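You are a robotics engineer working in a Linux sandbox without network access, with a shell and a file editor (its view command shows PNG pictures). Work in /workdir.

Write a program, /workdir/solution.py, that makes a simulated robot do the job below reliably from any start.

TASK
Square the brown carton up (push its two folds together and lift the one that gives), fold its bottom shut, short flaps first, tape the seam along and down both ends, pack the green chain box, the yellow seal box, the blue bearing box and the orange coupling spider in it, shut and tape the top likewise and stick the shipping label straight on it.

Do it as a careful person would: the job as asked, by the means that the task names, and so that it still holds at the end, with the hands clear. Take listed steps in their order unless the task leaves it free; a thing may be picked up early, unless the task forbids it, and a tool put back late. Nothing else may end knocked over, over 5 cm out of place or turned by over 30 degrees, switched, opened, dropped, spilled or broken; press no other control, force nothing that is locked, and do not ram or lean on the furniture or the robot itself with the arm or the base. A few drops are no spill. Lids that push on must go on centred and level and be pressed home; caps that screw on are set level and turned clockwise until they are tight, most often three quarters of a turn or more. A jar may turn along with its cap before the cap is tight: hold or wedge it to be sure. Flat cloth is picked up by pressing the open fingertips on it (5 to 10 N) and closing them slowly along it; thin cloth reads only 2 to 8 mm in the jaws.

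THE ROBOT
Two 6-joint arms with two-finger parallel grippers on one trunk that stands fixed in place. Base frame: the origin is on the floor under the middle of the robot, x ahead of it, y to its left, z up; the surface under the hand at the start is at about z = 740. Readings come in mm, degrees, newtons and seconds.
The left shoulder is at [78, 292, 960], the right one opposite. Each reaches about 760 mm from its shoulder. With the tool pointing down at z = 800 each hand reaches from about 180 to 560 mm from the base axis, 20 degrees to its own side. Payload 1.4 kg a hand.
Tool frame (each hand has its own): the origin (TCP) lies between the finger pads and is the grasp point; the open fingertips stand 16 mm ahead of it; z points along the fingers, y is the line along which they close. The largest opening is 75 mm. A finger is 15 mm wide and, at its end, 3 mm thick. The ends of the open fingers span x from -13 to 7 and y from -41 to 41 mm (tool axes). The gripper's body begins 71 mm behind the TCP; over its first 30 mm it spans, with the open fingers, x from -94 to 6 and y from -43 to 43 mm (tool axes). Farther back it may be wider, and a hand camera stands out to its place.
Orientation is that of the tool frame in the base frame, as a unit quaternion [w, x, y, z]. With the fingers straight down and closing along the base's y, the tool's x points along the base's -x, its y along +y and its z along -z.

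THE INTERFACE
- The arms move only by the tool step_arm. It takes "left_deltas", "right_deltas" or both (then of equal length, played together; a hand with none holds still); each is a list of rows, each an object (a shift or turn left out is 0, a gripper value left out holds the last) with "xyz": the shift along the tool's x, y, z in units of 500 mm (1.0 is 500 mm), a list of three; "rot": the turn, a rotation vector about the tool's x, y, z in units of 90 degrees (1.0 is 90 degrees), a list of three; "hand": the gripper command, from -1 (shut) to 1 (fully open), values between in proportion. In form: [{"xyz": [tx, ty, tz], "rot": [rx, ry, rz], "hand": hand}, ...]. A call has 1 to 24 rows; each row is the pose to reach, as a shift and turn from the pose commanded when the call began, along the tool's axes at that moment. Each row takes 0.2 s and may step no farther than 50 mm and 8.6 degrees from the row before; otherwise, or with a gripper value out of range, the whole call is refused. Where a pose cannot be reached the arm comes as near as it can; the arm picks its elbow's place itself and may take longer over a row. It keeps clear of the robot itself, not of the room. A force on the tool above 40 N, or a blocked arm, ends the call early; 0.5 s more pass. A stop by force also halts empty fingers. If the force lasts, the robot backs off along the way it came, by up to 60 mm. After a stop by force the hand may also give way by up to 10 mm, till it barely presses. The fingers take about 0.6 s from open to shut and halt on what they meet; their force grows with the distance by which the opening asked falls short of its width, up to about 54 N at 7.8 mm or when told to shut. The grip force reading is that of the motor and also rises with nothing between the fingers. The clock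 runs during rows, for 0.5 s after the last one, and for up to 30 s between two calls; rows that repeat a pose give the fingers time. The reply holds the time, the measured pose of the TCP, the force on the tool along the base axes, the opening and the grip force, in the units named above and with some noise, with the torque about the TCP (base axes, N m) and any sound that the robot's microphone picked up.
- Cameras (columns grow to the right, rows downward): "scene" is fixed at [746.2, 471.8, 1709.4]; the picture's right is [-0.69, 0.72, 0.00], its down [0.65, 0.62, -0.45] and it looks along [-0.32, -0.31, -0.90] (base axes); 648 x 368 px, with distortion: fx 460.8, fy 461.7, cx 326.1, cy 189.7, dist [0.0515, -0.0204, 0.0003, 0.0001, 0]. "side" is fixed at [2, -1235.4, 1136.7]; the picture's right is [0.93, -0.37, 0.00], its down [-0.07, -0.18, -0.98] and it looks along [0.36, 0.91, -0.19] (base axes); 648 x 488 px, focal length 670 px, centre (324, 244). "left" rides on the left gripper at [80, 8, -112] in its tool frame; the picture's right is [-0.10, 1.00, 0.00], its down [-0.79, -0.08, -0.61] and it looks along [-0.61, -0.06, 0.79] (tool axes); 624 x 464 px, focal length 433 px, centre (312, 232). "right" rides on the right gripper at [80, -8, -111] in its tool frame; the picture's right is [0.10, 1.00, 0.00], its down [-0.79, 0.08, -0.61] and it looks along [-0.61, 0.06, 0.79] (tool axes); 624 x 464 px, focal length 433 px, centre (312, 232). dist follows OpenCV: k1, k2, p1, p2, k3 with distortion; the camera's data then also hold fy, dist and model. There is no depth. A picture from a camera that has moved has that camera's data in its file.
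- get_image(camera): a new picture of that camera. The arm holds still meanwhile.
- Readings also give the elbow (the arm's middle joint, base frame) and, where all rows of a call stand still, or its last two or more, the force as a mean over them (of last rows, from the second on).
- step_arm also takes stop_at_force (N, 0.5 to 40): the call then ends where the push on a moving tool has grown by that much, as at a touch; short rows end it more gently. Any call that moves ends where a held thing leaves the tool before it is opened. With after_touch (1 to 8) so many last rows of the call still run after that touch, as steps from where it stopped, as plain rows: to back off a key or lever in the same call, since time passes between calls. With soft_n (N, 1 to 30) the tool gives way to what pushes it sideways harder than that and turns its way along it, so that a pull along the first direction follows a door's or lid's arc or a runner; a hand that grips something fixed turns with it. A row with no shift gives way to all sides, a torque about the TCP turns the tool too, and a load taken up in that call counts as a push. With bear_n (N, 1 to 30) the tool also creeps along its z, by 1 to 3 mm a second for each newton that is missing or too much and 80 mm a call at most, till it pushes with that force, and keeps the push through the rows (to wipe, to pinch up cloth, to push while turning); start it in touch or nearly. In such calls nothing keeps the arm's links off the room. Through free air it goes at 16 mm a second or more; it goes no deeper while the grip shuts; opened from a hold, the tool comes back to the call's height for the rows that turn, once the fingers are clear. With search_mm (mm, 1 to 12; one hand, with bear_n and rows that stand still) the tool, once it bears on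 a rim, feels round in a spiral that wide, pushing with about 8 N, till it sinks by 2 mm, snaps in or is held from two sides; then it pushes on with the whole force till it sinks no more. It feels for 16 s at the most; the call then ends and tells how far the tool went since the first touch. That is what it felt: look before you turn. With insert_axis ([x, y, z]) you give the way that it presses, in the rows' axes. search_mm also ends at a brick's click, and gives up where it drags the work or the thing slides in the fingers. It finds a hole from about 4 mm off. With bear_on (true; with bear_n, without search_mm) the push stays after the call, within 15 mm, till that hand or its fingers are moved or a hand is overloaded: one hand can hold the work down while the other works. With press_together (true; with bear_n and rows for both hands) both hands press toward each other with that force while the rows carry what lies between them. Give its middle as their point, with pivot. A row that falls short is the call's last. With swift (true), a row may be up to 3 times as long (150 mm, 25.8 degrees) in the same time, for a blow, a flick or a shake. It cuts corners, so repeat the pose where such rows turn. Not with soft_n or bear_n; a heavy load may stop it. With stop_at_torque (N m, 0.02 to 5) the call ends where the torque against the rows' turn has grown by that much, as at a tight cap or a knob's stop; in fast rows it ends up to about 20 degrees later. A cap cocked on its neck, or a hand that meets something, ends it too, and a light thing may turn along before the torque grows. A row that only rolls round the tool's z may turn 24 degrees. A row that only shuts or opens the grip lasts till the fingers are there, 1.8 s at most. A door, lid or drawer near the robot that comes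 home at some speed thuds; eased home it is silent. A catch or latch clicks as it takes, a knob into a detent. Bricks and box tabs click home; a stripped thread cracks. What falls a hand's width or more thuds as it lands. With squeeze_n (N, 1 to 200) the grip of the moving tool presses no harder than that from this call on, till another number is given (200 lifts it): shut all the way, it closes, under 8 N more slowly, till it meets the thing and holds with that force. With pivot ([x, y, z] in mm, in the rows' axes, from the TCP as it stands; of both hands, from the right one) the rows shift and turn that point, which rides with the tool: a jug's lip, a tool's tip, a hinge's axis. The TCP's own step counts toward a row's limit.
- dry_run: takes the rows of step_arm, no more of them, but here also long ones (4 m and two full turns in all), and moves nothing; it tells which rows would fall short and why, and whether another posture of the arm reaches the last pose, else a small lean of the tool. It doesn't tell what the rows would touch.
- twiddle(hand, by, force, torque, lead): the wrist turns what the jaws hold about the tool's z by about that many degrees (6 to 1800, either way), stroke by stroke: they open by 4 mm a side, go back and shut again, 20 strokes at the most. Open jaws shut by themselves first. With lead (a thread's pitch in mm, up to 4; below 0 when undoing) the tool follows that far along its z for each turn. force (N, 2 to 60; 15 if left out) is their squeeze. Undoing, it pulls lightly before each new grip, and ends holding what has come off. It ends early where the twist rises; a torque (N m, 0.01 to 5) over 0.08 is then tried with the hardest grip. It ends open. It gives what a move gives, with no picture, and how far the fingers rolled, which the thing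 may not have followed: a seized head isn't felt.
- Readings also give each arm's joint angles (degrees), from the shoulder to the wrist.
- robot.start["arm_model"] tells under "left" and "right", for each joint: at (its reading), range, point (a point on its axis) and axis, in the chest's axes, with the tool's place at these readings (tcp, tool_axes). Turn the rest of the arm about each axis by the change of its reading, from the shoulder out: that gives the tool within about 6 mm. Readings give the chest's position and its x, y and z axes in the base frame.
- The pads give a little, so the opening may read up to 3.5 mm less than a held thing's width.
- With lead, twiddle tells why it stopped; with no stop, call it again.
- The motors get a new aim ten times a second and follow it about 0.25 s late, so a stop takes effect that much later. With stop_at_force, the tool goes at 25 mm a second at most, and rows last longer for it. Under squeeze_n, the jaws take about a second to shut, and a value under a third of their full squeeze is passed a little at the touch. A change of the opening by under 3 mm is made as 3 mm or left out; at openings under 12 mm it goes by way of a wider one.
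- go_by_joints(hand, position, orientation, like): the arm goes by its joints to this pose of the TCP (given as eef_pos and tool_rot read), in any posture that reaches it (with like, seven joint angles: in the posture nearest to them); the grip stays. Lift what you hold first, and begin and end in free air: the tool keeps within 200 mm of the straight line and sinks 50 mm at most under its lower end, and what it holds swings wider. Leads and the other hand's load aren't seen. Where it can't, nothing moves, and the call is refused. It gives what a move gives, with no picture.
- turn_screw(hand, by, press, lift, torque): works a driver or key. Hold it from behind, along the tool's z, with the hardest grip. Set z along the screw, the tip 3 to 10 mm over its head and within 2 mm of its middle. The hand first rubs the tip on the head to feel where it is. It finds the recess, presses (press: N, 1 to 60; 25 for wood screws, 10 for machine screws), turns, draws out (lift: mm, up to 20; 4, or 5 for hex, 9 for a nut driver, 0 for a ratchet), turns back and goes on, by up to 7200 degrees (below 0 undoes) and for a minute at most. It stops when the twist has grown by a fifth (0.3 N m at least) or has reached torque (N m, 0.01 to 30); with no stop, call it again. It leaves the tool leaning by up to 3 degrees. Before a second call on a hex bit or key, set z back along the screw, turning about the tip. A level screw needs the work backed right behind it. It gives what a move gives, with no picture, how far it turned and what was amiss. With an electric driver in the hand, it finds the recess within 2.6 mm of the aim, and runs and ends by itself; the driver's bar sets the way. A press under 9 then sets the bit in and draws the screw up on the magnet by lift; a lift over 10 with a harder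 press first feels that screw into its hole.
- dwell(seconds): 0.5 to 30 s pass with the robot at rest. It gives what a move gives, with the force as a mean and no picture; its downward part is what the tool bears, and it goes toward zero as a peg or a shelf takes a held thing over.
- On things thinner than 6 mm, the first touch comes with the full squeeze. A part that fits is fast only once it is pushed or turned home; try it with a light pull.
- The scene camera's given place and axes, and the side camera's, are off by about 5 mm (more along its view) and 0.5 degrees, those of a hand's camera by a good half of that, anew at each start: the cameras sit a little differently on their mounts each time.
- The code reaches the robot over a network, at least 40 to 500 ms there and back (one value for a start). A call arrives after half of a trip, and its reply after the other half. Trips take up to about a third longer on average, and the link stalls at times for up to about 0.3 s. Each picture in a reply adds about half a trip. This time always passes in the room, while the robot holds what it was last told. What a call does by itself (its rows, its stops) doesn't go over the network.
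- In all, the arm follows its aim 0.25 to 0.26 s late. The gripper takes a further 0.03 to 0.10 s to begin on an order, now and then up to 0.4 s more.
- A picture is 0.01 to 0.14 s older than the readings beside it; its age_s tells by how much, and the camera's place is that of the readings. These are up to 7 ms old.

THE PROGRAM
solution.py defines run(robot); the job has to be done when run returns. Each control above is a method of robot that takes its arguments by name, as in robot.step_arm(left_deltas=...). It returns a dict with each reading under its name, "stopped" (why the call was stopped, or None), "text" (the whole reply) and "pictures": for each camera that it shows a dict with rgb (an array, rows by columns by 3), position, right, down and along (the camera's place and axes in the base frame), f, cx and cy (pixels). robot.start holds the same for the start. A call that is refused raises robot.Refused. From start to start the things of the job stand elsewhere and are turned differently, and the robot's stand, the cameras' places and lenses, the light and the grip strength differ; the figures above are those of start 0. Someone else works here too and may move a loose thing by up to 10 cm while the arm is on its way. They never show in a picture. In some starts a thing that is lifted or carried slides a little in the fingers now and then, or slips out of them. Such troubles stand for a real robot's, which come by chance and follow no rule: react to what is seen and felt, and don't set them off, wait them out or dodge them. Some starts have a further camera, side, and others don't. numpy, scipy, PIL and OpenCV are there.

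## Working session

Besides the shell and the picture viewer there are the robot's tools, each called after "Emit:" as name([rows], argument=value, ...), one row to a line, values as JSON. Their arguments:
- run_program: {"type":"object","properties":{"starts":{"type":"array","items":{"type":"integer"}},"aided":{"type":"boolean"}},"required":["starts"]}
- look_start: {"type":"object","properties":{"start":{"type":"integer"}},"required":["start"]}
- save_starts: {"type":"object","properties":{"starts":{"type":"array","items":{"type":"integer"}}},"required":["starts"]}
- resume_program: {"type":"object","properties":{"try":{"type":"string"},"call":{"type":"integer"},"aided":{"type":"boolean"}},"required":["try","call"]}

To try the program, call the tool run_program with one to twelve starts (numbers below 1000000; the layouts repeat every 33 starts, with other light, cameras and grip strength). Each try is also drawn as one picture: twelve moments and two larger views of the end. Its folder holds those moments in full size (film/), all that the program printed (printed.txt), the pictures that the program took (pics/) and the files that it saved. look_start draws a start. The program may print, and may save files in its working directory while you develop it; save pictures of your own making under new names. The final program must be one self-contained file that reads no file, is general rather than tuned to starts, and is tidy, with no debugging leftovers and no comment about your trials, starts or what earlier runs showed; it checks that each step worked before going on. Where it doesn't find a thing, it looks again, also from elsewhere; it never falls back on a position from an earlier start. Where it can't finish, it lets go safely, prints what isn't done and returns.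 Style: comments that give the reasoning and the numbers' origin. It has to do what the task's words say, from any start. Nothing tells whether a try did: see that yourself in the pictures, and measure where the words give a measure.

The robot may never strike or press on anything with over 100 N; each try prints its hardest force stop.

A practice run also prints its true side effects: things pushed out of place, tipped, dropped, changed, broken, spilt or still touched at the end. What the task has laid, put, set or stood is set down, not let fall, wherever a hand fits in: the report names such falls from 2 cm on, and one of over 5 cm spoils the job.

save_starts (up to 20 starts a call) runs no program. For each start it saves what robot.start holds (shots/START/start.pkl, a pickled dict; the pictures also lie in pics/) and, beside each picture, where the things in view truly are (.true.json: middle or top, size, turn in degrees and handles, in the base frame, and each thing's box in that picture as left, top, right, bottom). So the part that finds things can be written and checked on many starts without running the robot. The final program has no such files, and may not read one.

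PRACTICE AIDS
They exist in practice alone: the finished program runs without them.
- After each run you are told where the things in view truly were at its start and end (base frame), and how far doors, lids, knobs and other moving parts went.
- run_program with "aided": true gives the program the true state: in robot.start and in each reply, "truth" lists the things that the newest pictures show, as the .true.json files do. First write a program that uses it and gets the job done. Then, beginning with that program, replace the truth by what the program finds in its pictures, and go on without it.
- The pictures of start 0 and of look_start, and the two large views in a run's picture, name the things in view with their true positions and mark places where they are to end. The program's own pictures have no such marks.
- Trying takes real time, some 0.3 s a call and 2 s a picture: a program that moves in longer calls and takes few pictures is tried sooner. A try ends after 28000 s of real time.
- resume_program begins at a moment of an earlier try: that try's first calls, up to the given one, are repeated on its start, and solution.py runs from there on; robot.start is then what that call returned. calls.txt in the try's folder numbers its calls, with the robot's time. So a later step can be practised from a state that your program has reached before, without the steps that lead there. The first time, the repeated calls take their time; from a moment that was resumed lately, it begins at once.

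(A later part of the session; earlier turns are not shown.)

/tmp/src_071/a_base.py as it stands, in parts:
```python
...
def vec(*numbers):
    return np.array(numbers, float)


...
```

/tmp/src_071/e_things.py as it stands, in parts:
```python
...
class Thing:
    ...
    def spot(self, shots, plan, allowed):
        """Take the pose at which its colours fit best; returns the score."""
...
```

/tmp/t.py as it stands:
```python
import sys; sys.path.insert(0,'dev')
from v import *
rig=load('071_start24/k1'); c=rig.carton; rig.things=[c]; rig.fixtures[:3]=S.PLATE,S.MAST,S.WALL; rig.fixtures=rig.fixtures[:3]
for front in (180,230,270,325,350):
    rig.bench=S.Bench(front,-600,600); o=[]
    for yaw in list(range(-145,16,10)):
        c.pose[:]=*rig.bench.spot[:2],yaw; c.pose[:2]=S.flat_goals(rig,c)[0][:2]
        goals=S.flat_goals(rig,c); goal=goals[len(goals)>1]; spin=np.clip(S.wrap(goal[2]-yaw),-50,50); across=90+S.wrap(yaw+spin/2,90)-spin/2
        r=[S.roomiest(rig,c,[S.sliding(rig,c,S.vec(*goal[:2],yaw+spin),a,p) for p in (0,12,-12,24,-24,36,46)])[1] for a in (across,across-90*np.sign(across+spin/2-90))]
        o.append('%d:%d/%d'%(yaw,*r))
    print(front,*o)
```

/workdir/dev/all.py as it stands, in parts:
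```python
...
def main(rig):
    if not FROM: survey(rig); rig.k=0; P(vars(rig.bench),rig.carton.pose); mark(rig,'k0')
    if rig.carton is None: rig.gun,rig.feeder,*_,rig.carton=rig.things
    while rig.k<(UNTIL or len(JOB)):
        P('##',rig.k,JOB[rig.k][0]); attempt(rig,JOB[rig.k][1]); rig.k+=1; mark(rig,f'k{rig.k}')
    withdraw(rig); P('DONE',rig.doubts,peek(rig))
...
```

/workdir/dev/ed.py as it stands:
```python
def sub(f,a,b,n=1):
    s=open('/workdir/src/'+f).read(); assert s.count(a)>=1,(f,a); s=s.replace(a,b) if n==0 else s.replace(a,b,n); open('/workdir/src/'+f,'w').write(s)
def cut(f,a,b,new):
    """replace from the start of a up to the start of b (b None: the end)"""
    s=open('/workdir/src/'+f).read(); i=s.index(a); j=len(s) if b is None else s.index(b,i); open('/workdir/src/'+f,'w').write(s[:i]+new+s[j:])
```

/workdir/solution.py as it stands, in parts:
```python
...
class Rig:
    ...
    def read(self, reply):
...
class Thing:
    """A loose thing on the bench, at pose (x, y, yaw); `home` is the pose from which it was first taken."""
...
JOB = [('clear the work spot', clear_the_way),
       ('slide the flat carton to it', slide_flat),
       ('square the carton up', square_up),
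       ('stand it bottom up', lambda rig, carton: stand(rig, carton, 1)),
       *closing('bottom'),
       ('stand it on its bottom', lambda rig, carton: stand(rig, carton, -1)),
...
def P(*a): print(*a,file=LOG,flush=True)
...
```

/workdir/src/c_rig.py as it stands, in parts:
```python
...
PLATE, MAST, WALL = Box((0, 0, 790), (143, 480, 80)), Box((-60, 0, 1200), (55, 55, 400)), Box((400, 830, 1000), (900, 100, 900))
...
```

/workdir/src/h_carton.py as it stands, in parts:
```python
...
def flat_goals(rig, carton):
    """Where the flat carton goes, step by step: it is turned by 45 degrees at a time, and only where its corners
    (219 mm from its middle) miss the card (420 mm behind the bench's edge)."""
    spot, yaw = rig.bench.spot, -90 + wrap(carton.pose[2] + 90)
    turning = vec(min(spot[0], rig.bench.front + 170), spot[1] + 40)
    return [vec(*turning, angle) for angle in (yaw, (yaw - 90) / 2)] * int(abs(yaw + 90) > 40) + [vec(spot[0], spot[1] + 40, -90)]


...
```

```bash
cd /workdir && python3 - <<'E'
import sys; sys.path.insert(0,'dev')
from ed import *
sub('h_carton.py',"turning = vec(min(spot[0], rig.bench.front + 170), spot[1] + 40)","turning = vec(np.clip(420, rig.bench.front + 80, rig.bench.front + 188), spot[1] + 40)")
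E
python3 /tmp/t.py | cut -c1-20,120-; sed -n 1,60p src/i_square.py; cat dev/sum.sh; cat dev/build.sh
```

```text
180 -145:-17/6 -135: -45:-4/-6 -35:-22/2 -25:11/-12 -15:11/-35 -5:11/-83 5:14/-127 15:15/-166
230 -145:7/7 -135:15-45:15/0 -35:7/7 -25:15/-32 -15:15/-84 -5:15/-132 5:15/-175 15:15/-212
270 -145:7/7 -135:15-45:15/0 -35:7/7 -25:15/-34 -15:15/-86 -5:15/-134 5:15/-177 15:15/-214
325 -145:7/7 -135:15106 -45:15/0 -35:7/7 -25:15/-34 -15:15/-86 -5:15/-134 5:15/-177 15:15/-214
350 -145:7/6 -135:15-131 -45:15/-5 -35:7/7 -25:14/-44 -15:15/-96 -5:15/-144 5:15/-186 15:15/-223


def at_fold(arm, carton, point, force=None, tilt=42, pitch=0, opening=5):
    """Aim that sets the upper edge of the fingertips on a point of a fold; a flat face would lock the fold."""
    R = tool(carton.pose[2] - 90, -pitch, tilt * arm.side)
    opening = opening if arm.name == 'right' else 0
    return at_tip(point + (3 + opening / 2) * arm.side * R[:, 1], R, opening, force)


def fold_point(arm):
    return arm.tip - (3 + arm.opening / 2) * arm.side * arm.pose[1][:, 1]


def take_folds(rig, carton, tilt):
    """Bring the fingertips up against both folds. The push has a lever of only 3 mm there and must meet the hinge
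    lines within 2 mm. They lie 3.4 and 8.6 mm high, so the tips slide in along the bench, the left ones shut
    and the right ones 5 mm apart: tilted, their upper edges then have just these heights."""
    def aims(gap, up, down=0, push=0):
        return {arm: at_fold(arm, carton, vec(*carton.pose[:2], levels[arm] + up) - along * arm.side * (half + gap),
                             along * arm.side * push - Z * down, tilt) for arm in rig.arms}

    along, half = carton.axes[:, 0], (LONG + SHORT * cos(carton.opened[0])) / 2
    levels = {rig.left: TABLE + 6 * sin(tilt), rig.right: TABLE + 11 * sin(tilt)}
    best_ways(rig, carton, [{arm: [aim] for arm, aim in aims(18, 0).items()}])
    bring(rig, aims(18, 55))
    rig.move(aims(18, 10), 15)
    rig.settle(aims(18, 10))
    touch_bench(rig)
    levels = {arm: fold_point(arm)[2] for arm in rig.arms}
    if carton.opened[0] > 4:
        levels[rig.right] += SHORT * (sin(carton.opened[0]) - sin(2)) + 2
    rig.move(aims(12, 0, 1.5), 5, hold=1)
    rig.move({arm: [aims(0, 0, 1.5, push)[arm] for push in (0, 6)] for arm in rig.arms}, 4, hold=1)


def push_folds(rig, carton, tilt):
    """Push the folds together and lift the right one. Returns the left fold's place if the carton opens."""
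    left, right = rig.arms
    a, c = fold_point(left), fold_point(right)

    def push(rise, force):
        low = a + Z * 5 * (rise > 0)
        line = unit(vec(*c[:2], max(c[2], a[2] + 5 + rise)) - low)
        return {left: at_fold(left, carton, low, line * force, tilt),
                right: at_fold(right, carton, low + line * norm(c - a), -line * force, tilt)}

    # Lifted, the upper layer's weight no longer holds it shut, and it gives at 10 to 13 N; over 22 the tips slip.
    for force in (7, 10, 13, 16):
        rig.move(push(28, force), 8, hold=2)
    before = norm(left.tip - right.tip)
    for force in (10, 19):
        rig.move(push(95, force), 8, hold=2)
        # Opened that far, the folds are 20 mm closer; far more means that a tip has slipped off.
        closer = before - norm(left.tip - right.tip)
        if closer > 11:
            return a if closer < 55 and fold_point(left)[2] < a[2] + 35 else None
    rig.move(push(95, 6), 12)
    rig.move(push(0, 4), 10)
    return None

#!/bin/bash
# short summary of the last run (or run $1): steps reached, prints, stops, end
n=${1:-$(basename $(ls -d /workdir/runs/* | tail -1) | cut -c1-3)}
for d in /workdir/runs/${n}_*; do echo "== $(basename $d) $(grep MARK $d/log.txt | awk '{printf "%s:%s ",$2,$3}') $(grep MARK $d/log.txt | tail -1 | cut -d' ' -f4-)"; grep '^ !\|PRINT\|DONE\|Error\|Trouble\|Slipped\|Refused\|bare_str.*\[.[a-z]' $d/log.txt | grep -v 'held thing left' | sed 's/main\///g; s/attempt\///; s/stopped in row//; s/the force on the tool passed its limit/F/; s/{.*//' | cut -c1-${2:-140} | tail -${3:-12}; done
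#!/bin/bash
# dev/build.sh [dev file]  -> solution.py ; without argument builds the final program
cd /workdir
if [ -n "$1" ]; then cat src/[a-y]_*.py src/z_dev.py "$@" > solution.py; else cat src/[a-y]_*.py > solution.py; fi
python3 -m py_compile solution.py
```

```bash
cd /workdir
python3 - <<'E'
s=open('/workdir/dev/all.py').read()
s=s.replace("P(vars(rig.bench),rig.carton.pose)","P(np.array([rig.bench.front,rig.bench.right]),*[f'{t.name[:3]}{np.round(t.pose).astype(int)}' for t in rig.things])")
open('/workdir/dev/all.py','w').write(s)
E
dev/build.sh dev/all.py && python3 -m pyflakes solution.py 2>/dev/null | head
```

```text
(no output)
```

Emit:
run_program(starts=[12,18,20,24,27,3,29,21,8,5], aided=true)

```text
start 12: the program ran to its end; ended at 1636 s after 811 calls; force stops 0; side effects: none; picture: runs/072_start12/film.png
truly, at the start (base frame, mm): brown carton middle [397.0, 24.0, 742.0], turned -1.0 degrees; green chain box middle [412.0, 318.0, 752.0], turned -85.0 degrees; brown carton inside top [397.0, -20.0, 818.0], turned -1.0 degrees; yellow seal box middle [317.0, 370.0, 755.0], turned -60.0 degrees; blue bearing box middle [313.0, 257.0, 750.0], turned 128.0 degrees; orange coupling spider middle [266.0, 160.0, 749.0], turned 76.0 degrees; shipping label middle [420.0, -396.0, 815.0], turned -97.0 degrees; brown carton left top flap middle [368.0, 110.0, 748.0], turned to 0.0 degrees (shut 90.0, open 0.0); brown carton front top flap middle [398.0, 113.0, 742.0], turned to 0.0 degrees (shut 90.0, open 0.0); brown carton left bottom flap middle [366.0, -60.0, 748.0], turned to 0.0 degrees (shut 90.0, open 0.0); brown carton left wall middle [367.0, 25.0, 748.0], turned to 2.0 degrees (shut 90.0, open 0.0); brown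 carton front bottom flap middle [396.0, -64.0, 742.0], turned to 0.0 degrees (shut 90.0, open 0.0); brown carton back top flap middle [548.0, 111.0, 751.0], turned to 0.0 degrees (shut 90.0, open 0.0); brown carton back wall middle [547.0, 22.0, 751.0], turned to 178.0 degrees (shut 90.0, open 0.0); red tape gun middle [491.0, -181.0, 769.0], turned 0.0 degrees; brown carton back bottom flap middle [546.0, -66.0, 751.0], turned to 0.0 degrees (shut 90.0, open 0.0)
truly, at the end (base frame, mm): brown carton middle [379.0, 74.0, 792.0], turned 37.0 degrees; green chain box middle [440.0, -29.0, 758.0], turned -140.0 degrees; brown carton inside top [425.0, 12.0, 748.0], turned 37.0 degrees; yellow seal box middle [413.0, 28.0, 762.0], turned -148.0 degrees; blue bearing box middle [414.0, 29.0, 787.0], turned -55.0 degrees; orange coupling spider middle [415.0, 27.0, 806.0], turned -144.0 degrees; shipping label middle [455.0, -4.0, 845.0], turned -54.0 degrees; brown carton back top flap middle [454.0, -15.0, 843.0], turned to 90.3 degrees (shut 90.0, open 0.0); brown carton left top flap middle [372.0, -26.0, 839.0], turned to 90.0 degrees (shut 90.0, open 0.0); brown carton front top flap middle [402.0, 43.0, 843.0], turned to 90.2 degrees (shut 90.0, open 0.0); brown carton back wall middle [477.0, -45.0, 792.0], turned to 92.6 degrees (shut 90.0, open 0.0); brown carton left wall middle [343.0, -50.0, 792.0], turned to 87.4 degrees (shut 90.0, open 0.0); brown carton right top flap middle [484.0, 54.0, 839.0], turned to 90.1 degrees (shut 90.0, open 0.0); brown carton left bottom flap middle [372.0, -26.0, 745.0], turned to 89.7 degrees (shut 90.0, open 0.0); brown carton back bottom flap middle [454.0, -15.0, 742.0], turned to 90.0 degrees (shut 90.0, open 0.0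); brown carton front bottom flap middle [402.0, 43.0, 742.0], turned to 90.0 degrees (shut 90.0, open 0.0)
truly, parts that move: brown carton left top flap turns from 90 (shut) to 0 (open) degrees: 0 at the start, 0 to 164.9 on the way, 90 at the end; brown carton front top flap turns from 90 (shut) to 0 (open) degrees: 0 at the start, 0 to 90.3 on the way, 90.2 at the end; brown carton left bottom flap turns from 90 (shut) to 0 (open) degrees: 0 at the start, 0 to 158.1 on the way, 89.7 at the end; brown carton left wall turns from 90 (shut) to 0 (open) degrees: 2 at the start, 2 to 135 on the way, 87.4 at the end; brown carton front bottom flap turns from 90 (shut) to 0 (open) degrees: 0 at the start, 0 to 90.3 on the way, 90 at the end; brown carton back top flap turns from 90 (shut) to 0 (open) degrees: 0 at the start, -2.5 to 90.3 on the way, 90.3 at the end; brown carton back wall turns from 90 (shut) to 0 (open) degrees: 178 at the start, 45 to 178 on the way, 92.6 at the end; brown carton back bottom flap turns from 90 (shut) to 0 (open) degrees: 0 at the start, 0 to 90.3 on the way, 90 at the end

start 18: the program ran to its end; ended at 1779 s after 808 calls; force stops 0; side effects: none; picture: runs/072_start18/film.png
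truly, at the start (base frame, mm): brown carton middle [453.0, 131.0, 742.0], turned -71.0 degrees; green chain box middle [671.0, 406.0, 752.0], turned 110.0 degrees; brown carton inside top [411.0, 116.0, 818.0], turned -71.0 degrees; yellow seal box middle [468.0, 462.0, 755.0], turned -117.0 degrees; blue bearing box middle [518.0, 321.0, 750.0], turned 155.0 degrees; orange coupling spider middle [619.0, 260.0, 749.0], turned -42.0 degrees; shipping label middle [481.0, -411.0, 815.0], turned -106.0 degrees; brown carton back bottom flap middle [418.0, -40.0, 751.0], turned to 0.0 degrees (shut 90.0, open 0.0); brown carton front bottom flap middle [369.0, 102.0, 742.0], turned to 0.0 degrees (shut 90.0, open 0.0); brown carton left bottom flap middle [363.0, 132.0, 748.0], turned to 0.0 degrees (shut 90.0, open 0.0); brown carton right bottom flap middle [431.0, -67.0, 744.0], turned to -0.0 degrees (shut 90.0, open 0.0); brown carton back wall middle [502.0, -11.0, 751.0], turned to 178.0 degrees (shut 90.0, open 0.0); brown carton left wall middle [444.0, 159.0, 748.0], turned to 2.0 degrees (shut 90.0, open 0.0); brown carton right wall middle [512.0, -40.0, 744.0], turned to 2.0 degrees (shut 90.0, open 0.0); brown carton back top flap middle [586.0, 18.0, 751.0], turned to 0.0 degrees (shut 90.0, open 0.0); brown carton front top flap middle [537.0, 160.0, 742.0], turned to 0.0 degrees (shut 90.0, open 0.0)
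truly, at the end (base frame, mm): brown carton middle [398.0, 78.0, 792.0], turned 37.0 degrees; green chain box middle [455.0, -29.0, 759.0], turned 35.0 degrees; brown carton inside top [445.0, 17.0, 748.0], turned 37.0 degrees; yellow seal box middle [431.0, 29.0, 762.0], turned 34.0 degrees; blue bearing box middle [435.0, 31.0, 787.0], turned -53.0 degrees; orange coupling spider middle [433.0, 32.0, 806.0], turned 157.0 degrees; shipping label middle [477.0, 0.0, 845.0], turned -52.0 degrees; brown carton back top flap middle [474.0, -10.0, 843.0], turned to 90.3 degrees (shut 90.0, open 0.0); brown carton left top flap middle [392.0, -22.0, 839.0], turned to 90.4 degrees (shut 90.0, open 0.0); brown carton front top flap middle [421.0, 47.0, 843.0], turned to 90.3 degrees (shut 90.0, open 0.0); brown carton back wall middle [497.0, -40.0, 792.0], turned to 92.6 degrees (shut 90.0, open 0.0); brown carton left wall middle [363.0, -46.0, 792.0], turned to 87.4 degrees (shut 90.0, open 0.0); brown carton right top flap middle [503.0, 59.0, 837.0], turned to 93.8 degrees (shut 90.0, open 0.0); brown carton left bottom flap middle [392.0, -22.0, 745.0], turned to 89.7 degrees (shut 90.0, open 0.0); brown carton back bottom flap middle [474.0, -10.0, 742.0], turned to 90.0 degrees (shut 90.0, open 0.0); brown carton front bottom flap middle [421.0, 47.0, 742.0], turned to 90.0 degrees (shut 90.0, open 0.0)
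truly, parts that move: brown carton back bottom flap turns from 90 (shut) to 0 (open) degrees: 0 at the start, 0 to 90.3 on the way, 90 at the end; brown carton front bottom flap turns from 90 (shut) to 0 (open) degrees: 0 at the start, -0.1 to 90.3 on the way, 90 at the end; brown carton left bottom flap turns from 90 (shut) to 0 (open) degrees: 0 at the start, 0 to 157.6 on the way, 89.7 at the end; brown carton right bottom flap turns from 90 (shut) to 0 (open) degrees: -0 at the start, -0 to 156 on the way, 89.7 at the end; brown carton back wall turns from 90 (shut) to 0 (open) degrees: 178 at the start, 45 to 178 on the way, 92.6 at the end; brown carton left wall turns from 90 (shut) to 0 (open) degrees: 2 at the start, 2 to 135 on the way, 87.4 at the end; brown carton right wall turns from 90 (shut) to 0 (open) degrees: 2 at the start, 2 to 135 on the way, 87.4 at the end; brown carton back top flap turns from 90 (shut) to 0 (open) degrees: 0 at the start, -4.9 to 90.4 on the way, 90.3 at the end

start 20: the program ran to its end; ended at 1649 s after 745 calls; force stops 0; side effects: none; picture: runs/072_start20/film.png
truly, at the start (base frame, mm): brown carton middle [402.0, 56.0, 742.0], turned -90.0 degrees; green chain box middle [406.0, 277.0, 752.0], turned 93.0 degrees; brown carton inside top [357.0, 56.0, 818.0], turned -90.0 degrees; yellow seal box middle [306.0, 366.0, 755.0], turned -10.0 degrees; blue bearing box middle [563.0, 230.0, 750.0], turned 64.0 degrees; orange coupling spider middle [249.0, 227.0, 749.0], turned 38.0 degrees; shipping label middle [481.0, -442.0, 815.0], turned -112.0 degrees; brown carton back bottom flap middle [313.0, -94.0, 751.0], turned to 0.0 degrees (shut 90.0, open 0.0); brown carton front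 bottom flap middle [313.0, 56.0, 742.0], turned to 0.0 degrees (shut 90.0, open 0.0); brown carton right bottom flap middle [317.0, -124.0, 744.0], turned to -0.0 degrees (shut 90.0, open 0.0); brown carton left bottom flap middle [317.0, 86.0, 748.0], turned to 0.0 degrees (shut 90.0, open 0.0); brown carton back wall middle [402.0, -94.0, 751.0], turned to 178.0 degrees (shut 90.0, open 0.0); brown carton left wall middle [402.0, 86.0, 748.0], turned to 2.0 degrees (shut 90.0, open 0.0); brown carton right wall middle [402.0, -124.0, 744.0], turned to 2.0 degrees (shut 90.0, open 0.0); brown carton left top flap middle [487.0, 86.0, 748.0], turned to 0.0 degrees (shut 90.0, open 0.0); brown carton front top flap middle [491.0, 56.0, 742.0], turned to 0.0 degrees (shut 90.0, open 0.0)
truly, at the end (base frame, mm): brown carton middle [378.0, 76.0, 792.0], turned 38.0 degrees; green chain box middle [441.0, -29.0, 758.0], turned -140.0 degrees; brown carton inside top [426.0, 16.0, 748.0], turned 38.0 degrees; yellow seal box middle [412.0, 28.0, 762.0], turned -145.0 degrees; blue bearing box middle [417.0, 31.0, 787.0], turned -144.0 degrees; shipping label middle [448.0, -4.0, 845.0], turned -52.0 degrees; brown carton back top flap middle [453.0, -12.0, 843.0], turned to 90.3 degrees (shut 90.0, open 0.0); brown carton left top flap middle [373.0, -25.0, 839.0], turned to 90.0 degrees (shut 90.0, open 0.0); brown carton front top flap middle [402.0, 46.0, 843.0], turned to 90.2 degrees (shut 90.0, open 0.0); brown carton back wall middle [476.0, -42.0, 792.0], turned to 91.5 degrees (shut 90.0, open 0.0); brown carton left wall middle [344.0, -49.0, 792.0], turned to 88.5 degrees (shut 90.0, open 0.0); brown carton right top flap middle [482.0, 59.0, 839.0], turned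 to 90.0 degrees (shut 90.0, open 0.0); brown carton left bottom flap middle [373.0, -25.0, 745.0], turned to 89.7 degrees (shut 90.0, open 0.0); brown carton back bottom flap middle [453.0, -12.0, 742.0], turned to 90.0 degrees (shut 90.0, open 0.0); brown carton right wall middle [511.0, 83.0, 792.0], turned to 88.5 degrees (shut 90.0, open 0.0); brown carton right bottom flap middle [482.0, 59.0, 745.0], turned to 89.7 degrees (shut 90.0, open 0.0)
truly, parts that move: brown carton back bottom flap turns from 90 (shut) to 0 (open) degrees: 0 at the start, 0 to 90.3 on the way, 90 at the end; brown carton front bottom flap turns from 90 (shut) to 0 (open) degrees: 0 at the start, 0 to 90.3 on the way, 90 at the end; brown carton right bottom flap turns from 90 (shut) to 0 (open) degrees: -0 at the start, -0 to 158.1 on the way, 89.7 at the end; brown carton left bottom flap turns from 90 (shut) to 0 (open) degrees: 0 at the start, 0 to 158.5 on the way, 89.7 at the end; brown carton back wall turns from 90 (shut) to 0 (open) degrees: 178 at the start, 45 to 178 on the way, 91.5 at the end; brown carton left wall turns from 90 (shut) to 0 (open) degrees: 2 at the start, 2 to 135 on the way, 88.5 at the end; brown carton right wall turns from 90 (shut) to 0 (open) degrees: 2 at the start, 2 to 135 on the way, 88.5 at the end; brown carton left top flap turns from 90 (shut) to 0 (open) degrees: 0 at the start, 0 to 153.6 on the way, 90 at the end

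start 24: the program ran to its end; ended at 1658 s after 759 calls; force stops 0; side effects: none; picture: runs/072_start24/film.png
truly, at the start (base frame, mm): brown carton middle [451.0, 103.0, 742.0], turned 1.0 degrees; green chain box middle [467.0, 452.0, 752.0], turned -124.0 degrees; brown carton inside top [451.0, 58.0, 818.0], turned 1.0 degrees; yellow seal box middle [368.0, 556.0, 755.0], turned 92.0 degrees; blue bearing box middle [624.0, 274.0, 750.0], turned -42.0 degrees; orange coupling spider middle [334.0, 457.0, 749.0], turned -38.0 degrees; shipping label middle [584.0, -383.0, 815.0], turned -86.0 degrees; brown carton left bottom flap middle [422.0, 17.0, 748.0], turned to 0.0 degrees (shut 90.0, open 0.0); brown carton front bottom flap middle [452.0, 14.0, 742.0], turned to 0.0 degrees (shut 90.0, open 0.0); brown carton left top flap middle [420.0, 187.0, 748.0], turned to 0.0 degrees (shut 90.0, open 0.0); brown carton left wall middle [421.0, 102.0, 748.0], turned to 2.0 degrees (shut 90.0, open 0.0); brown carton front top flap middle [450.0, 191.0, 742.0], turned to 0.0 degrees (shut 90.0, open 0.0); red tape gun middle [493.0, -171.0, 769.0], turned 3.0 degrees; brown carton back top flap middle [600.0, 193.0, 751.0], turned to 0.0 degrees (shut 90.0, open 0.0); brown carton back bottom flap middle [602.0, 16.0, 751.0], turned to 0.0 degrees (shut 90.0, open 0.0); brown carton back wall middle [601.0, 104.0, 751.0], turned to 178.0 degrees (shut 90.0, open 0.0)
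truly, at the end (base frame, mm): brown carton middle [388.0, 76.0, 792.0], turned 37.0 degrees; brown carton inside top [434.0, 15.0, 748.0], turned 37.0 degrees; yellow seal box middle [419.0, 27.0, 762.0], turned 33.0 degrees; blue bearing box middle [424.0, 29.0, 787.0], turned 126.0 degrees; orange coupling spider middle [421.0, 27.0, 806.0], turned -143.0 degrees; shipping label middle [464.0, 0.0, 845.0], turned -53.0 degrees; brown carton back top flap middle [462.0, -12.0, 843.0], turned to 90.3 degrees (shut 90.0, open 0.0); brown carton left top flap middle [381.0, -24.0, 839.0], turned to 90.0 degrees (shut 90.0, open 0.0); brown carton front top flap middle [411.0, 46.0, 843.0], turned to 90.2 degrees (shut 90.0, open 0.0); brown carton back wall middle [485.0, -43.0, 792.0], turned to 92.2 degrees (shut 90.0, open 0.0); brown carton left wall middle [351.0, -48.0, 792.0], turned to 87.8 degrees (shut 90.0, open 0.0); brown carton right top flap middle [492.0, 57.0, 839.0], turned to 90.0 degrees (shut 90.0, open 0.0); brown carton left bottom flap middle [381.0, -24.0, 745.0], turned to 89.7 degrees (shut 90.0, open 0.0); brown carton back bottom flap middle [462.0, -12.0, 742.0], turned to 90.0 degrees (shut 90.0, open 0.0); brown carton front bottom flap middle [411.0, 46.0, 742.0], turned to 90.0 degrees (shut 90.0, open 0.0); brown carton right wall middle [521.0, 81.0, 792.0], turned to 87.8 degrees (shut 90.0, open 0.0)
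truly, parts that move: brown carton left bottom flap turns from 90 (shut) to 0 (open) degrees: 0 at the start, 0 to 158.7 on the way, 89.7 at the end; brown carton front bottom flap turns from 90 (shut) to 0 (open) degrees: 0 at the start, 0 to 90.3 on the way, 90 at the end; brown carton left top flap turns from 90 (shut) to 0 (open) degrees: 0 at the start, 0 to 152.6 on the way, 90 at the end; brown carton left wall turns from 90 (shut) to 0 (open) degrees: 2 at the start, 2 to 135 on the way, 87.8 at the end; brown carton front top flap turns from 90 (shut) to 0 (open) degrees: 0 at the start, 0 to 90.3 on the way, 90.2 at the end; brown carton back top flap turns from 90 (shut) to 0 (open) degrees: 0 at the start, -2.5 to 90.3 on the way, 90.3 at the end; brown carton back bottom flap turns from 90 (shut) to 0 (open) degrees: 0 at the start, 0 to 90.3 on the way, 90 at the end; brown carton back wall turns from 90 (shut) to 0 (open) degrees: 178 at the start, 45 to 178 on the way, 92.2 at the end

start 27: the program ran to its end; ended at 1667 s after 826 calls; force stops 0; side effects: none; picture: runs/072_start27/film.png
truly, at the start (base frame, mm): green chain box middle [623.0, 300.0, 752.0], turned 18.0 degrees; brown carton inside top [449.0, -85.0, 818.0], turned 14.0 degrees; yellow seal box middle [418.0, 353.0, 755.0], turned -114.0 degrees; blue bearing box middle [419.0, 143.0, 750.0], turned -178.0 degrees; orange coupling spider middle [580.0, 199.0, 749.0], turned 137.0 degrees; shipping label middle [422.0, -480.0, 815.0], turned -116.0 degrees; label feeder middle [446.0, -492.0, 777.0], turned -116.0 degrees; red tape gun middle [470.0, -307.0, 769.0], turned 8.0 degrees; brown carton left bottom flap middle [429.0, -132.0, 748.0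], turned to 0.0 degrees (shut 90.0, open 0.0)
truly, at the end (base frame, mm): brown carton middle [376.0, 80.0, 792.0], turned 36.0 degrees; green chain box middle [435.0, -26.0, 759.0], turned -147.0 degrees; brown carton inside top [421.0, 18.0, 748.0], turned 36.0 degrees; yellow seal box middle [407.0, 31.0, 762.0], turned -148.0 degrees; blue bearing box middle [412.0, 31.0, 787.0], turned -56.0 degrees; orange coupling spider middle [410.0, 30.0, 806.0], turned -86.0 degrees; shipping label middle [441.0, -4.0, 845.0], turned -54.0 degrees; brown carton back top flap middle [448.0, -10.0, 843.0], turned to 90.3 degrees (shut 90.0, open 0.0); brown carton left top flap middle [367.0, -19.0, 839.0], turned to 90.0 degrees (shut 90.0, open 0.0); brown carton front top flap middle [398.0, 49.0, 843.0], turned to 90.2 degrees (shut 90.0, open 0.0); brown carton back wall middle [471.0, -41.0, 792.0], turned to 92.3 degrees (shut 90.0, open 0.0); brown carton left wall middle [337.0, -43.0, 792.0], turned to 87.7 degrees (shut 90.0, open 0.0); brown carton right top flap middle [479.0, 59.0, 839.0], turned to 90.0 degrees (shut 90.0, open 0.0); brown carton left bottom flap middle [367.0, -19.0, 745.0], turned to 89.7 degrees (shut 90.0, open 0.0); brown carton back bottom flap middle [448.0, -10.0, 742.0], turned to 90.0 degrees (shut 90.0, open 0.0); brown carton front bottom flap middle [398.0, 49.0, 742.0], turned to 90.0 degrees (shut 90.0, open 0.0)
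truly, parts that move: brown carton left bottom flap turns from 90 (shut) to 0 (open) degrees: 0 at the start, 0 to 166.6 on the way, 89.7 at the end; brown carton back top flap turns from 90 (shut) to 0 (open) degrees: 0 at the start, -1.7 to 90.3 on the way, 90.3 at the end; brown carton right top flap turns from 90 (shut) to 0 (open) degrees: -0 at the start, -0.5 to 154.1 on the way, 90 at the end; brown carton front top flap turns from 90 (shut) to 0 (open) degrees: 0 at the start, -0.5 to 90.3 on the way, 90.2 at the end; brown carton left top flap turns from 90 (shut) to 0 (open) degrees: 0 at the start, 0 to 154.7 on the way, 90 at the end; brown carton back wall turns from 90 (shut) to 0 (open) degrees: 178 at the start, 45 to 178 on the way, 92.3 at the end; brown carton left wall turns from 90 (shut) to 0 (open) degrees: 2 at the start, 2 to 135 on the way, 87.7 at the end; brown carton back bottom flap turns from 90 (shut) to 0 (open) degrees: 0 at the start, -0.2 to 90.3 on the way, 90 at the end

start 3: the program ran to its end; ended at 1716 s after 801 calls; force stops 0; side effects: none; picture: runs/072_start3/film.png
truly, at the start (base frame, mm): brown carton middle [457.0, 19.0, 742.0], turned -71.0 degrees; green chain box middle [473.0, 447.0, 752.0], turned 123.0 degrees; brown carton inside top [415.0, 4.0, 818.0], turned -71.0 degrees; yellow seal box middle [362.0, 375.0, 755.0], turned 10.0 degrees; blue bearing box middle [379.0, 277.0, 750.0], turned 69.0 degrees; orange coupling spider middle [596.0, 256.0, 749.0], turned 86.0 degrees; shipping label middle [503.0, -492.0, 815.0], turned -78.0 degrees; brown carton front bottom flap middle [373.0, -10.0, 742.0], turned to 0.0 degrees (shut 90.0, open 0.0); brown carton left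 bottom flap middle [367.0, 20.0, 748.0], turned to 0.0 degrees (shut 90.0, open 0.0); brown carton back bottom flap middle [421.0, -152.0, 751.0], turned to 0.0 degrees (shut 90.0, open 0.0); brown carton right bottom flap middle [434.0, -179.0, 744.0], turned to -0.0 degrees (shut 90.0, open 0.0); brown carton left wall middle [447.0, 47.0, 748.0], turned to 2.0 degrees (shut 90.0, open 0.0); brown carton back wall middle [505.0, -123.0, 751.0], turned to 178.0 degrees (shut 90.0, open 0.0); brown carton left top flap middle [528.0, 74.0, 748.0], turned to 0.0 degrees (shut 90.0, open 0.0); red tape gun middle [463.0, -303.0, 769.0], turned -3.0 degrees; brown carton front top flap middle [541.0, 47.0, 742.0], turned to 0.0 degrees (shut 90.0, open 0.0)
truly, at the end (base frame, mm): brown carton middle [384.0, 82.0, 792.0], turned 38.0 degrees; green chain box middle [443.0, -21.0, 758.0], turned 39.0 degrees; brown carton inside top [431.0, 21.0, 748.0], turned 38.0 degrees; yellow seal box middle [414.0, 32.0, 762.0], turned 34.0 degrees; blue bearing box middle [416.0, 38.0, 787.0], turned -54.0 degrees; orange coupling spider middle [423.0, 37.0, 806.0], turned 162.0 degrees; shipping label middle [451.0, 5.0, 845.0], turned -52.0 degrees; brown carton back top flap middle [457.0, -8.0, 843.0], turned to 90.5 degrees (shut 90.0, open 0.0); brown carton left top flap middle [377.0, -20.0, 838.0], turned to 92.4 degrees (shut 90.0, open 0.0); brown carton front top flap middle [407.0, 51.0, 843.0], turned to 90.3 degrees (shut 90.0, open 0.0); brown carton back wall middle [480.0, -38.0, 792.0], turned to 91.2 degrees (shut 90.0, open 0.0); brown carton left wall middle [347.0, -44.0, 792.0], turned to 88.8 degrees (shut 90.0, open 0.0); brown carton right top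 flap middle [487.0, 63.0, 837.0], turned to 93.2 degrees (shut 90.0, open 0.0); brown carton left bottom flap middle [377.0, -20.0, 745.0], turned to 89.7 degrees (shut 90.0, open 0.0); brown carton back bottom flap middle [457.0, -8.0, 742.0], turned to 90.0 degrees (shut 90.0, open 0.0); brown carton front bottom flap middle [407.0, 51.0, 742.0], turned to 90.0 degrees (shut 90.0, open 0.0)
truly, parts that move: brown carton front bottom flap turns from 90 (shut) to 0 (open) degrees: 0 at the start, -0.4 to 90.3 on the way, 90 at the end; brown carton left bottom flap turns from 90 (shut) to 0 (open) degrees: 0 at the start, 0 to 157.9 on the way, 89.7 at the end; brown carton back bottom flap turns from 90 (shut) to 0 (open) degrees: 0 at the start, 0 to 90.3 on the way, 90 at the end; brown carton right bottom flap turns from 90 (shut) to 0 (open) degrees: -0 at the start, -0 to 158.9 on the way, 89.7 at the end; brown carton left wall turns from 90 (shut) to 0 (open) degrees: 2 at the start, 2 to 135 on the way, 88.8 at the end; brown carton back wall turns from 90 (shut) to 0 (open) degrees: 178 at the start, 45 to 178 on the way, 91.2 at the end; brown carton left top flap turns from 90 (shut) to 0 (open) degrees: 0 at the start, 0 to 163 on the way, 92.4 at the end; brown carton front top flap turns from 90 (shut) to 0 (open) degrees: 0 at the start, -0.3 to 90.4 on the way, 90.3 at the end

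start 29: the program ran to its end; ended at 1644 s after 788 calls; force stops 0; side effects: none; picture: runs/072_start29/film.png
truly, at the start (base frame, mm): brown carton middle [515.0, 170.0, 742.0], turned -90.0 degrees; green chain box middle [538.0, 365.0, 752.0], turned 28.0 degrees; brown carton inside top [470.0, 170.0, 818.0], turned -90.0 degrees; yellow seal box middle [430.0, 575.0, 755.0], turned -48.0 degrees; blue bearing box middle [659.0, 335.0, 750.0], turned -6.0 degrees; orange coupling spider middle [650.0, 492.0, 749.0], turned 49.0 degrees; shipping label middle [595.0, -320.0, 815.0], turned -90.0 degrees; brown carton back bottom flap middle [426.0, 20.0, 751.0], turned to 0.0 degrees (shut 90.0, open 0.0); brown carton right bottom flap middle [430.0, -10.0, 744.0], turned to -0.0 degrees (shut 90.0, open 0.0); brown carton left bottom flap middle [430.0, 200.0, 748.0], turned to 0.0 degrees (shut 90.0, open 0.0); brown carton front bottom flap middle [426.0, 170.0, 742.0], turned to 0.0 degrees (shut 90.0, open 0.0); brown carton back wall middle [515.0, 20.0, 751.0], turned to 178.0 degrees (shut 90.0, open 0.0); brown carton right wall middle [515.0, -10.0, 744.0], turned to 2.0 degrees (shut 90.0, open 0.0); brown carton left wall middle [515.0, 200.0, 748.0], turned to 2.0 degrees (shut 90.0, open 0.0); red tape gun middle [533.0, -171.0, 769.0], turned 2.0 degrees; brown carton back top flap middle [604.0, 20.0, 751.0], turned to 0.0 degrees (shut 90.0, open 0.0)
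truly, at the end (base frame, mm): brown carton middle [404.0, 79.0, 792.0], turned 38.0 degrees; green chain box middle [466.0, -23.0, 759.0], turned 35.0 degrees; brown carton inside top [451.0, 19.0, 748.0], turned 38.0 degrees; yellow seal box middle [436.0, 31.0, 762.0], turned -145.0 degrees; blue bearing box middle [443.0, 32.0, 787.0], turned -144.0 degrees; orange coupling spider middle [441.0, 30.0, 806.0], turned -82.0 degrees; shipping label middle [481.0, -2.0, 845.0], turned -52.0 degrees; brown carton back top flap middle [480.0, -8.0, 843.0], turned to 90.3 degrees (shut 90.0, open 0.0); brown carton left top flap middle [399.0, -21.0, 839.0], turned to 90.0 degrees (shut 90.0, open 0.0); brown carton front top flap middle [428.0, 49.0, 843.0], turned to 90.2 degrees (shut 90.0, open 0.0); brown carton back wall middle [504.0, -38.0, 792.0], turned to 92.6 degrees (shut 90.0, open 0.0); brown carton left wall middle [370.0, -45.0, 792.0], turned to 87.4 degrees (shut 90.0, open 0.0); brown carton right top flap middle [509.0, 62.0, 839.0], turned to 90.0 degrees (shut 90.0, open 0.0); brown carton left bottom flap middle [399.0, -21.0, 745.0], turned to 89.7 degrees (shut 90.0, open 0.0); brown carton back bottom flap middle [480.0, -8.0, 742.0], turned to 90.0 degrees (shut 90.0, open 0.0); brown carton front bottom flap middle [428.0, 49.0, 742.0], turned to 90.0 degrees (shut 90.0, open 0.0)
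truly, parts that move: brown carton back bottom flap turns from 90 (shut) to 0 (open) degrees: 0 at the start, 0 to 90.3 on the way, 90 at the end; brown carton right bottom flap turns from 90 (shut) to 0 (open) degrees: -0 at the start, -0 to 157.2 on the way, 89.7 at the end; brown carton left bottom flap turns from 90 (shut) to 0 (open) degrees: 0 at the start, 0 to 160.9 on the way, 89.7 at the end; brown carton front bottom flap turns from 90 (shut) to 0 (open) degrees: 0 at the start, -0.3 to 90.3 on the way, 90 at the end; brown carton back wall turns from 90 (shut) to 0 (open) degrees: 178 at the start, 45 to 178 on the way, 92.6 at the end; brown carton right wall turns from 90 (shut) to 0 (open) degrees: 2 at the start, 2 to 135 on the way, 87.4 at the end; brown carton left wall turns from 90 (shut) to 0 (open) degrees: 2 at the start, 2 to 135 on the way, 87.4 at the end; brown carton back top flap turns from 90 (shut) to 0 (open) degrees: 0 at the start, -1.7 to 90.3 on the way, 90.3 at the end

start 21: the program ran to its end; ended at 1823 s after 731 calls; force stops 0; side effects: none; picture: runs/072_start21/film.png
truly, at the start (base frame, mm): brown carton middle [420.0, 137.0, 742.0], turned -78.0 degrees; green chain box middle [687.0, 405.0, 752.0], turned -94.0 degrees; brown carton inside top [376.0, 128.0, 818.0], turned -78.0 degrees; yellow seal box middle [516.0, 477.0, 755.0], turned 54.0 degrees; blue bearing box middle [518.0, 359.0, 750.0], turned -156.0 degrees; orange coupling spider middle [606.0, 188.0, 749.0], turned -85.0 degrees; shipping label middle [552.0, -425.0, 815.0], turned -96.0 degrees; brown carton back bottom flap middle [364.0, -28.0, 751.0], turned to 0.0 degrees (shut 90.0, open 0.0); brown carton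 right bottom flap middle [374.0, -56.0, 744.0], turned to -0.0 degrees (shut 90.0, open 0.0); brown carton front bottom flap middle [333.0, 119.0, 742.0], turned to 0.0 degrees (shut 90.0, open 0.0); brown carton left bottom flap middle [330.0, 149.0, 748.0], turned to 0.0 degrees (shut 90.0, open 0.0); brown carton back wall middle [451.0, -9.0, 751.0], turned to 178.0 degrees (shut 90.0, open 0.0); brown carton right wall middle [457.0, -39.0, 744.0], turned to 2.0 degrees (shut 90.0, open 0.0); brown carton left wall middle [413.0, 167.0, 748.0], turned to 2.0 degrees (shut 90.0, open 0.0); brown carton left top flap middle [496.0, 184.0, 748.0], turned to 0.0 degrees (shut 90.0, open 0.0); brown carton back top flap middle [537.0, 9.0, 751.0], turned to 0.0 degrees (shut 90.0, open 0.0)
truly, at the end (base frame, mm): brown carton middle [394.0, 73.0, 792.0], turned 38.0 degrees; green chain box middle [455.0, -28.0, 759.0], turned 35.0 degrees; brown carton inside top [441.0, 12.0, 748.0], turned 38.0 degrees; yellow seal box middle [417.0, 26.0, 761.0], turned 40.0 degrees; blue bearing box middle [433.0, 33.0, 785.0], turned 38.0 degrees; orange coupling spider middle [434.0, 31.0, 804.0], turned 159.0 degrees; shipping label middle [467.0, -2.0, 845.0], turned -52.0 degrees; brown carton back top flap middle [469.0, -15.0, 843.0], turned to 90.3 degrees (shut 90.0, open 0.0); brown carton left top flap middle [389.0, -27.0, 839.0], turned to 90.0 degrees (shut 90.0, open 0.0); brown carton front top flap middle [418.0, 43.0, 843.0], turned to 90.2 degrees (shut 90.0, open 0.0); brown carton back wall middle [493.0, -45.0, 792.0], turned to 92.2 degrees (shut 90.0, open 0.0); brown carton right top flap middle [499.0, 55.0, 839.0], turned to 90.0 degrees (shut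 90.0, open 0.0); brown carton left wall middle [359.0, -52.0, 792.0], turned to 87.8 degrees (shut 90.0, open 0.0); brown carton left bottom flap middle [389.0, -27.0, 745.0], turned to 89.7 degrees (shut 90.0, open 0.0); brown carton back bottom flap middle [469.0, -15.0, 742.0], turned to 90.0 degrees (shut 90.0, open 0.0); brown carton front bottom flap middle [418.0, 43.0, 742.0], turned to 90.0 degrees (shut 90.0, open 0.0)
truly, parts that move: brown carton back bottom flap turns from 90 (shut) to 0 (open) degrees: 0 at the start, -0.4 to 90.3 on the way, 90 at the end; brown carton right bottom flap turns from 90 (shut) to 0 (open) degrees: -0 at the start, -0 to 156.5 on the way, 89.7 at the end; brown carton front bottom flap turns from 90 (shut) to 0 (open) degrees: 0 at the start, -0.4 to 90.3 on the way, 90 at the end; brown carton left bottom flap turns from 90 (shut) to 0 (open) degrees: 0 at the start, 0 to 157.8 on the way, 89.7 at the end; brown carton back wall turns from 90 (shut) to 0 (open) degrees: 178 at the start, 45 to 178 on the way, 92.2 at the end; brown carton right wall turns from 90 (shut) to 0 (open) degrees: 2 at the start, 2 to 135 on the way, 87.8 at the end; brown carton left wall turns from 90 (shut) to 0 (open) degrees: 2 at the start, 2 to 135 on the way, 87.8 at the end; brown carton left top flap turns from 90 (shut) to 0 (open) degrees: 0 at the start, 0 to 156.7 on the way, 90 at the end

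start 8: the program ran to its end; ended at 1712 s after 784 calls; force stops 0; side effects: none; picture: runs/072_start8/film.png
truly, at the start (base frame, mm): brown carton middle [297.0, -32.0, 742.0], turned -95.0 degrees; green chain box middle [547.0, 116.0, 752.0], turned -2.0 degrees; brown carton inside top [252.0, -28.0, 818.0], turned -95.0 degrees; yellow seal box middle [370.0, 307.0, 755.0], turned 163.0 degrees; blue bearing box middle [234.0, 352.0, 750.0], turned 132.0 degrees; orange coupling spider middle [307.0, 136.0, 749.0], turned -46.0 degrees; shipping label middle [408.0, -554.0, 815.0], turned -56.0 degrees; brown carton back wall middle [284.0, -182.0, 751.0], turned to 178.0 degrees (shut 90.0, open 0.0); brown carton back top flap middle [372.0, -189.0, 751.0], turned to 0.0 degrees (shut 90.0, open 0.0); brown carton front top flap middle [385.0, -40.0, 742.0], turned to 0.0 degrees (shut 90.0, open 0.0); brown carton left wall middle [299.0, -2.0, 748.0], turned to 2.0 degrees (shut 90.0, open 0.0); brown carton right wall middle [281.0, -212.0, 744.0], turned to 2.0 degrees (shut 90.0, open 0.0); brown carton left top flap middle [384.0, -10.0, 748.0], turned to 0.0 degrees (shut 90.0, open 0.0); brown carton back bottom flap middle [195.0, -174.0, 751.0], turned to 0.0 degrees (shut 90.0, open 0.0); brown carton left bottom flap middle [215.0, 5.0, 748.0], turned to 0.0 degrees (shut 90.0, open 0.0); brown carton front bottom flap middle [208.0, -25.0, 742.0], turned to 0.0 degrees (shut 90.0, open 0.0)
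truly, at the end (base frame, mm): brown carton middle [388.0, 79.0, 792.0], turned 36.0 degrees; green chain box middle [446.0, -29.0, 758.0], turned -143.0 degrees; brown carton inside top [432.0, 17.0, 748.0], turned 36.0 degrees; yellow seal box middle [420.0, 30.0, 762.0], turned 29.0 degrees; blue bearing box middle [425.0, 32.0, 787.0], turned -147.0 degrees; orange coupling spider middle [424.0, 32.0, 806.0], turned 96.0 degrees; shipping label middle [460.0, 0.0, 845.0], turned -55.0 degrees; brown carton back top flap middle [458.0, -12.0, 843.0], turned to 90.3 degrees (shut 90.0, open 0.0); brown carton left top flap middle [378.0, -21.0, 839.0], turned to 90.0 degrees (shut 90.0, open 0.0); brown carton front top flap middle [410.0, 48.0, 843.0], turned to 90.2 degrees (shut 90.0, open 0.0); brown carton back wall middle [480.0, -43.0, 792.0], turned to 91.5 degrees (shut 90.0, open 0.0); brown carton right top flap middle [490.0, 57.0, 839.0], turned to 90.0 degrees (shut 90.0, open 0.0); brown carton left wall middle [347.0, -44.0, 792.0], turned to 88.5 degrees (shut 90.0, open 0.0); brown carton back bottom flap middle [458.0, -12.0, 742.0], turned to 90.0 degrees (shut 90.0, open 0.0); brown carton left bottom flap middle [378.0, -21.0, 745.0], turned to 89.7 degrees (shut 90.0, open 0.0); brown carton right wall middle [521.0, 80.0, 792.0], turned to 88.5 degrees (shut 90.0, open 0.0)
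truly, parts that move: brown carton back wall turns from 90 (shut) to 0 (open) degrees: 178 at the start, 45 to 178 on the way, 91.5 at the end; brown carton back top flap turns from 90 (shut) to 0 (open) degrees: 0 at the start, -2.9 to 90.3 on the way, 90.3 at the end; brown carton front top flap turns from 90 (shut) to 0 (open) degrees: 0 at the start, -0.5 to 90.3 on the way, 90.2 at the end; brown carton left wall turns from 90 (shut) to 0 (open) degrees: 2 at the start, 2 to 135 on the way, 88.5 at the end; brown carton right wall turns from 90 (shut) to 0 (open) degrees: 2 at the start, 2 to 135 on the way, 88.5 at the end; brown carton left top flap turns from 90 (shut) to 0 (open) degrees: 0 at the start, 0 to 159.8 on the way, 90 at the end; brown carton back bottom flap turns from 90 (shut) to 0 (open) degrees: 0 at the start, 0 to 90.3 on the way, 90 at the end; brown carton left bottom flap turns from 90 (shut) to 0 (open) degrees: 0 at the start, 0 to 160 on the way, 89.7 at the end

start 5: the program ran to its end; ended at 1481 s after 732 calls; force stops 0; side effects: none; picture: runs/072_start5/film.png
truly, at the start (base frame, mm): green chain box middle [564.0, 264.0, 752.0], turned 78.0 degrees; brown carton inside top [322.0, 46.0, 818.0], turned -81.0 degrees; yellow seal box middle [352.0, 355.0, 755.0], turned 30.0 degrees; blue bearing box middle [327.0, 487.0, 750.0], turned 4.0 degrees; orange coupling spider middle [526.0, 443.0, 749.0], turned 136.0 degrees; shipping label middle [469.0, -428.0, 815.0], turned -123.0 degrees; label feeder middle [490.0, -442.0, 777.0], turned -123.0 degrees; red tape gun middle [500.0, -257.0, 769.0], turned 8.0 degrees; brown carton right bottom flap middle [309.0, -138.0, 744.0], turned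 to -0.0 degrees (shut 90.0, open 0.0); brown carton back bottom flap middle [301.0, -108.0, 751.0], turned to 0.0 degrees (shut 90.0, open 0.0); brown carton right wall middle [393.0, -125.0, 744.0], turned to 2.0 degrees (shut 90.0, open 0.0); brown carton back wall middle [389.0, -95.0, 751.0], turned to 178.0 degrees (shut 90.0, open 0.0); brown carton right top flap middle [477.0, -112.0, 744.0], turned to -0.0 degrees (shut 90.0, open 0.0); brown carton back top flap middle [477.0, -82.0, 751.0], turned to 0.0 degrees (shut 90.0, open 0.0)
truly, at the end (base frame, mm): brown carton middle [380.0, 74.0, 792.0], turned 37.0 degrees; green chain box middle [441.0, -30.0, 758.0], turned 39.0 degrees; brown carton inside top [426.0, 12.0, 748.0], turned 37.0 degrees; yellow seal box middle [413.0, 26.0, 762.0], turned 33.0 degrees; orange coupling spider middle [417.0, 26.0, 806.0], turned -144.0 degrees; shipping label middle [442.0, -8.0, 845.0], turned -52.0 degrees; brown carton left top flap middle [373.0, -26.0, 839.0], turned to 90.0 degrees (shut 90.0, open 0.0); brown carton back top flap middle [454.0, -15.0, 843.0], turned to 90.3 degrees (shut 90.0, open 0.0); brown carton front top flap middle [403.0, 43.0, 843.0], turned to 90.1 degrees (shut 90.0, open 0.0); brown carton back wall middle [477.0, -45.0, 792.0], turned to 92.6 degrees (shut 90.0, open 0.0); brown carton left wall middle [343.0, -50.0, 792.0], turned to 87.4 degrees (shut 90.0, open 0.0); brown carton right top flap middle [485.0, 54.0, 838.0], turned to 91.0 degrees (shut 90.0, open 0.0); brown carton left bottom flap middle [373.0, -26.0, 745.0], turned to 89.7 degrees (shut 90.0, open 0.0); brown carton back bottom flap middle [454.0, -15.0, 742.0], turned to 90.0 degrees (shut 90.0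, open 0.0); brown carton right wall middle [514.0, 78.0, 792.0], turned to 87.4 degrees (shut 90.0, open 0.0); brown carton right bottom flap middle [485.0, 54.0, 745.0], turned to 89.7 degrees (shut 90.0, open 0.0)
truly, parts that move: brown carton right bottom flap turns from 90 (shut) to 0 (open) degrees: -0 at the start, -0 to 165.1 on the way, 89.7 at the end; brown carton back bottom flap turns from 90 (shut) to 0 (open) degrees: 0 at the start, 0 to 90.3 on the way, 90 at the end; brown carton right wall turns from 90 (shut) to 0 (open) degrees: 2 at the start, 2 to 135 on the way, 87.4 at the end; brown carton back wall turns from 90 (shut) to 0 (open) degrees: 178 at the start, 45 to 178 on the way, 92.6 at the end; brown carton right top flap turns from 90 (shut) to 0 (open) degrees: -0 at the start, -0.7 to 165.7 on the way, 91 at the end; brown carton back top flap turns from 90 (shut) to 0 (open) degrees: 0 at the start, -2.2 to 90.4 on the way, 90.3 at the end; brown carton left top flap turns from 90 (shut) to 0 (open) degrees: 0 at the start, 0 to 161.6 on the way, 90 at the end; brown carton front top flap turns from 90 (shut) to 0 (open) degrees: 0 at the start, -0.2 to 90.3 on the way, 90.1 at the end
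```

```bash
cd /workdir; cp -r src /workdir/src_072; dev/sum.sh 072 | sed 's/k[0-9]*:[0-9]* //g'; cat runs/072*/printed.txt
```

```text
== 072_start12  t=1487 real=2337
_pickle.PicklingError: Can't pickle <class '<run_path>.Pinched'>: import of module '<run_path>' failed
== 072_start18  t=1617 real=2611
_pickle.PicklingError: Can't pickle <class '<run_path>.Pinched'>: import of module '<run_path>' failed
== 072_start20  t=1484 real=2318
_pickle.PicklingError: Can't pickle <class '<run_path>.Pinched'>: import of module '<run_path>' failed
== 072_start21  t=1647 real=2576
_pickle.PicklingError: Can't pickle <class '<run_path>.Pinched'>: import of module '<run_path>' failed
== 072_start24  t=1492 real=2457
_pickle.PicklingError: Can't pickle <class '<run_path>.Pinched'>: import of module '<run_path>' failed
== 072_start27  t=1510 real=2373
_pickle.PicklingError: Can't pickle <class '<run_path>.Pinched'>: import of module '<run_path>' failed
== 072_start29  t=1487 real=2352
_pickle.PicklingError: Can't pickle <class '<run_path>.Pinched'>: import of module '<run_path>' failed
== 072_start3  t=1560 real=2504
_pickle.PicklingError: Can't pickle <class '<run_path>.Pinched'>: import of module '<run_path>' failed
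== 072_start5  t=1339 real=2195
_pickle.PicklingError: Can't pickle <class '<run_path>.Pinched'>: import of module '<run_path>' failed
== 072_start8  t=1552 real=2431
_pickle.PicklingError: Can't pickle <class '<run_path>.Pinched'>: import of module '<run_path>' failed
```

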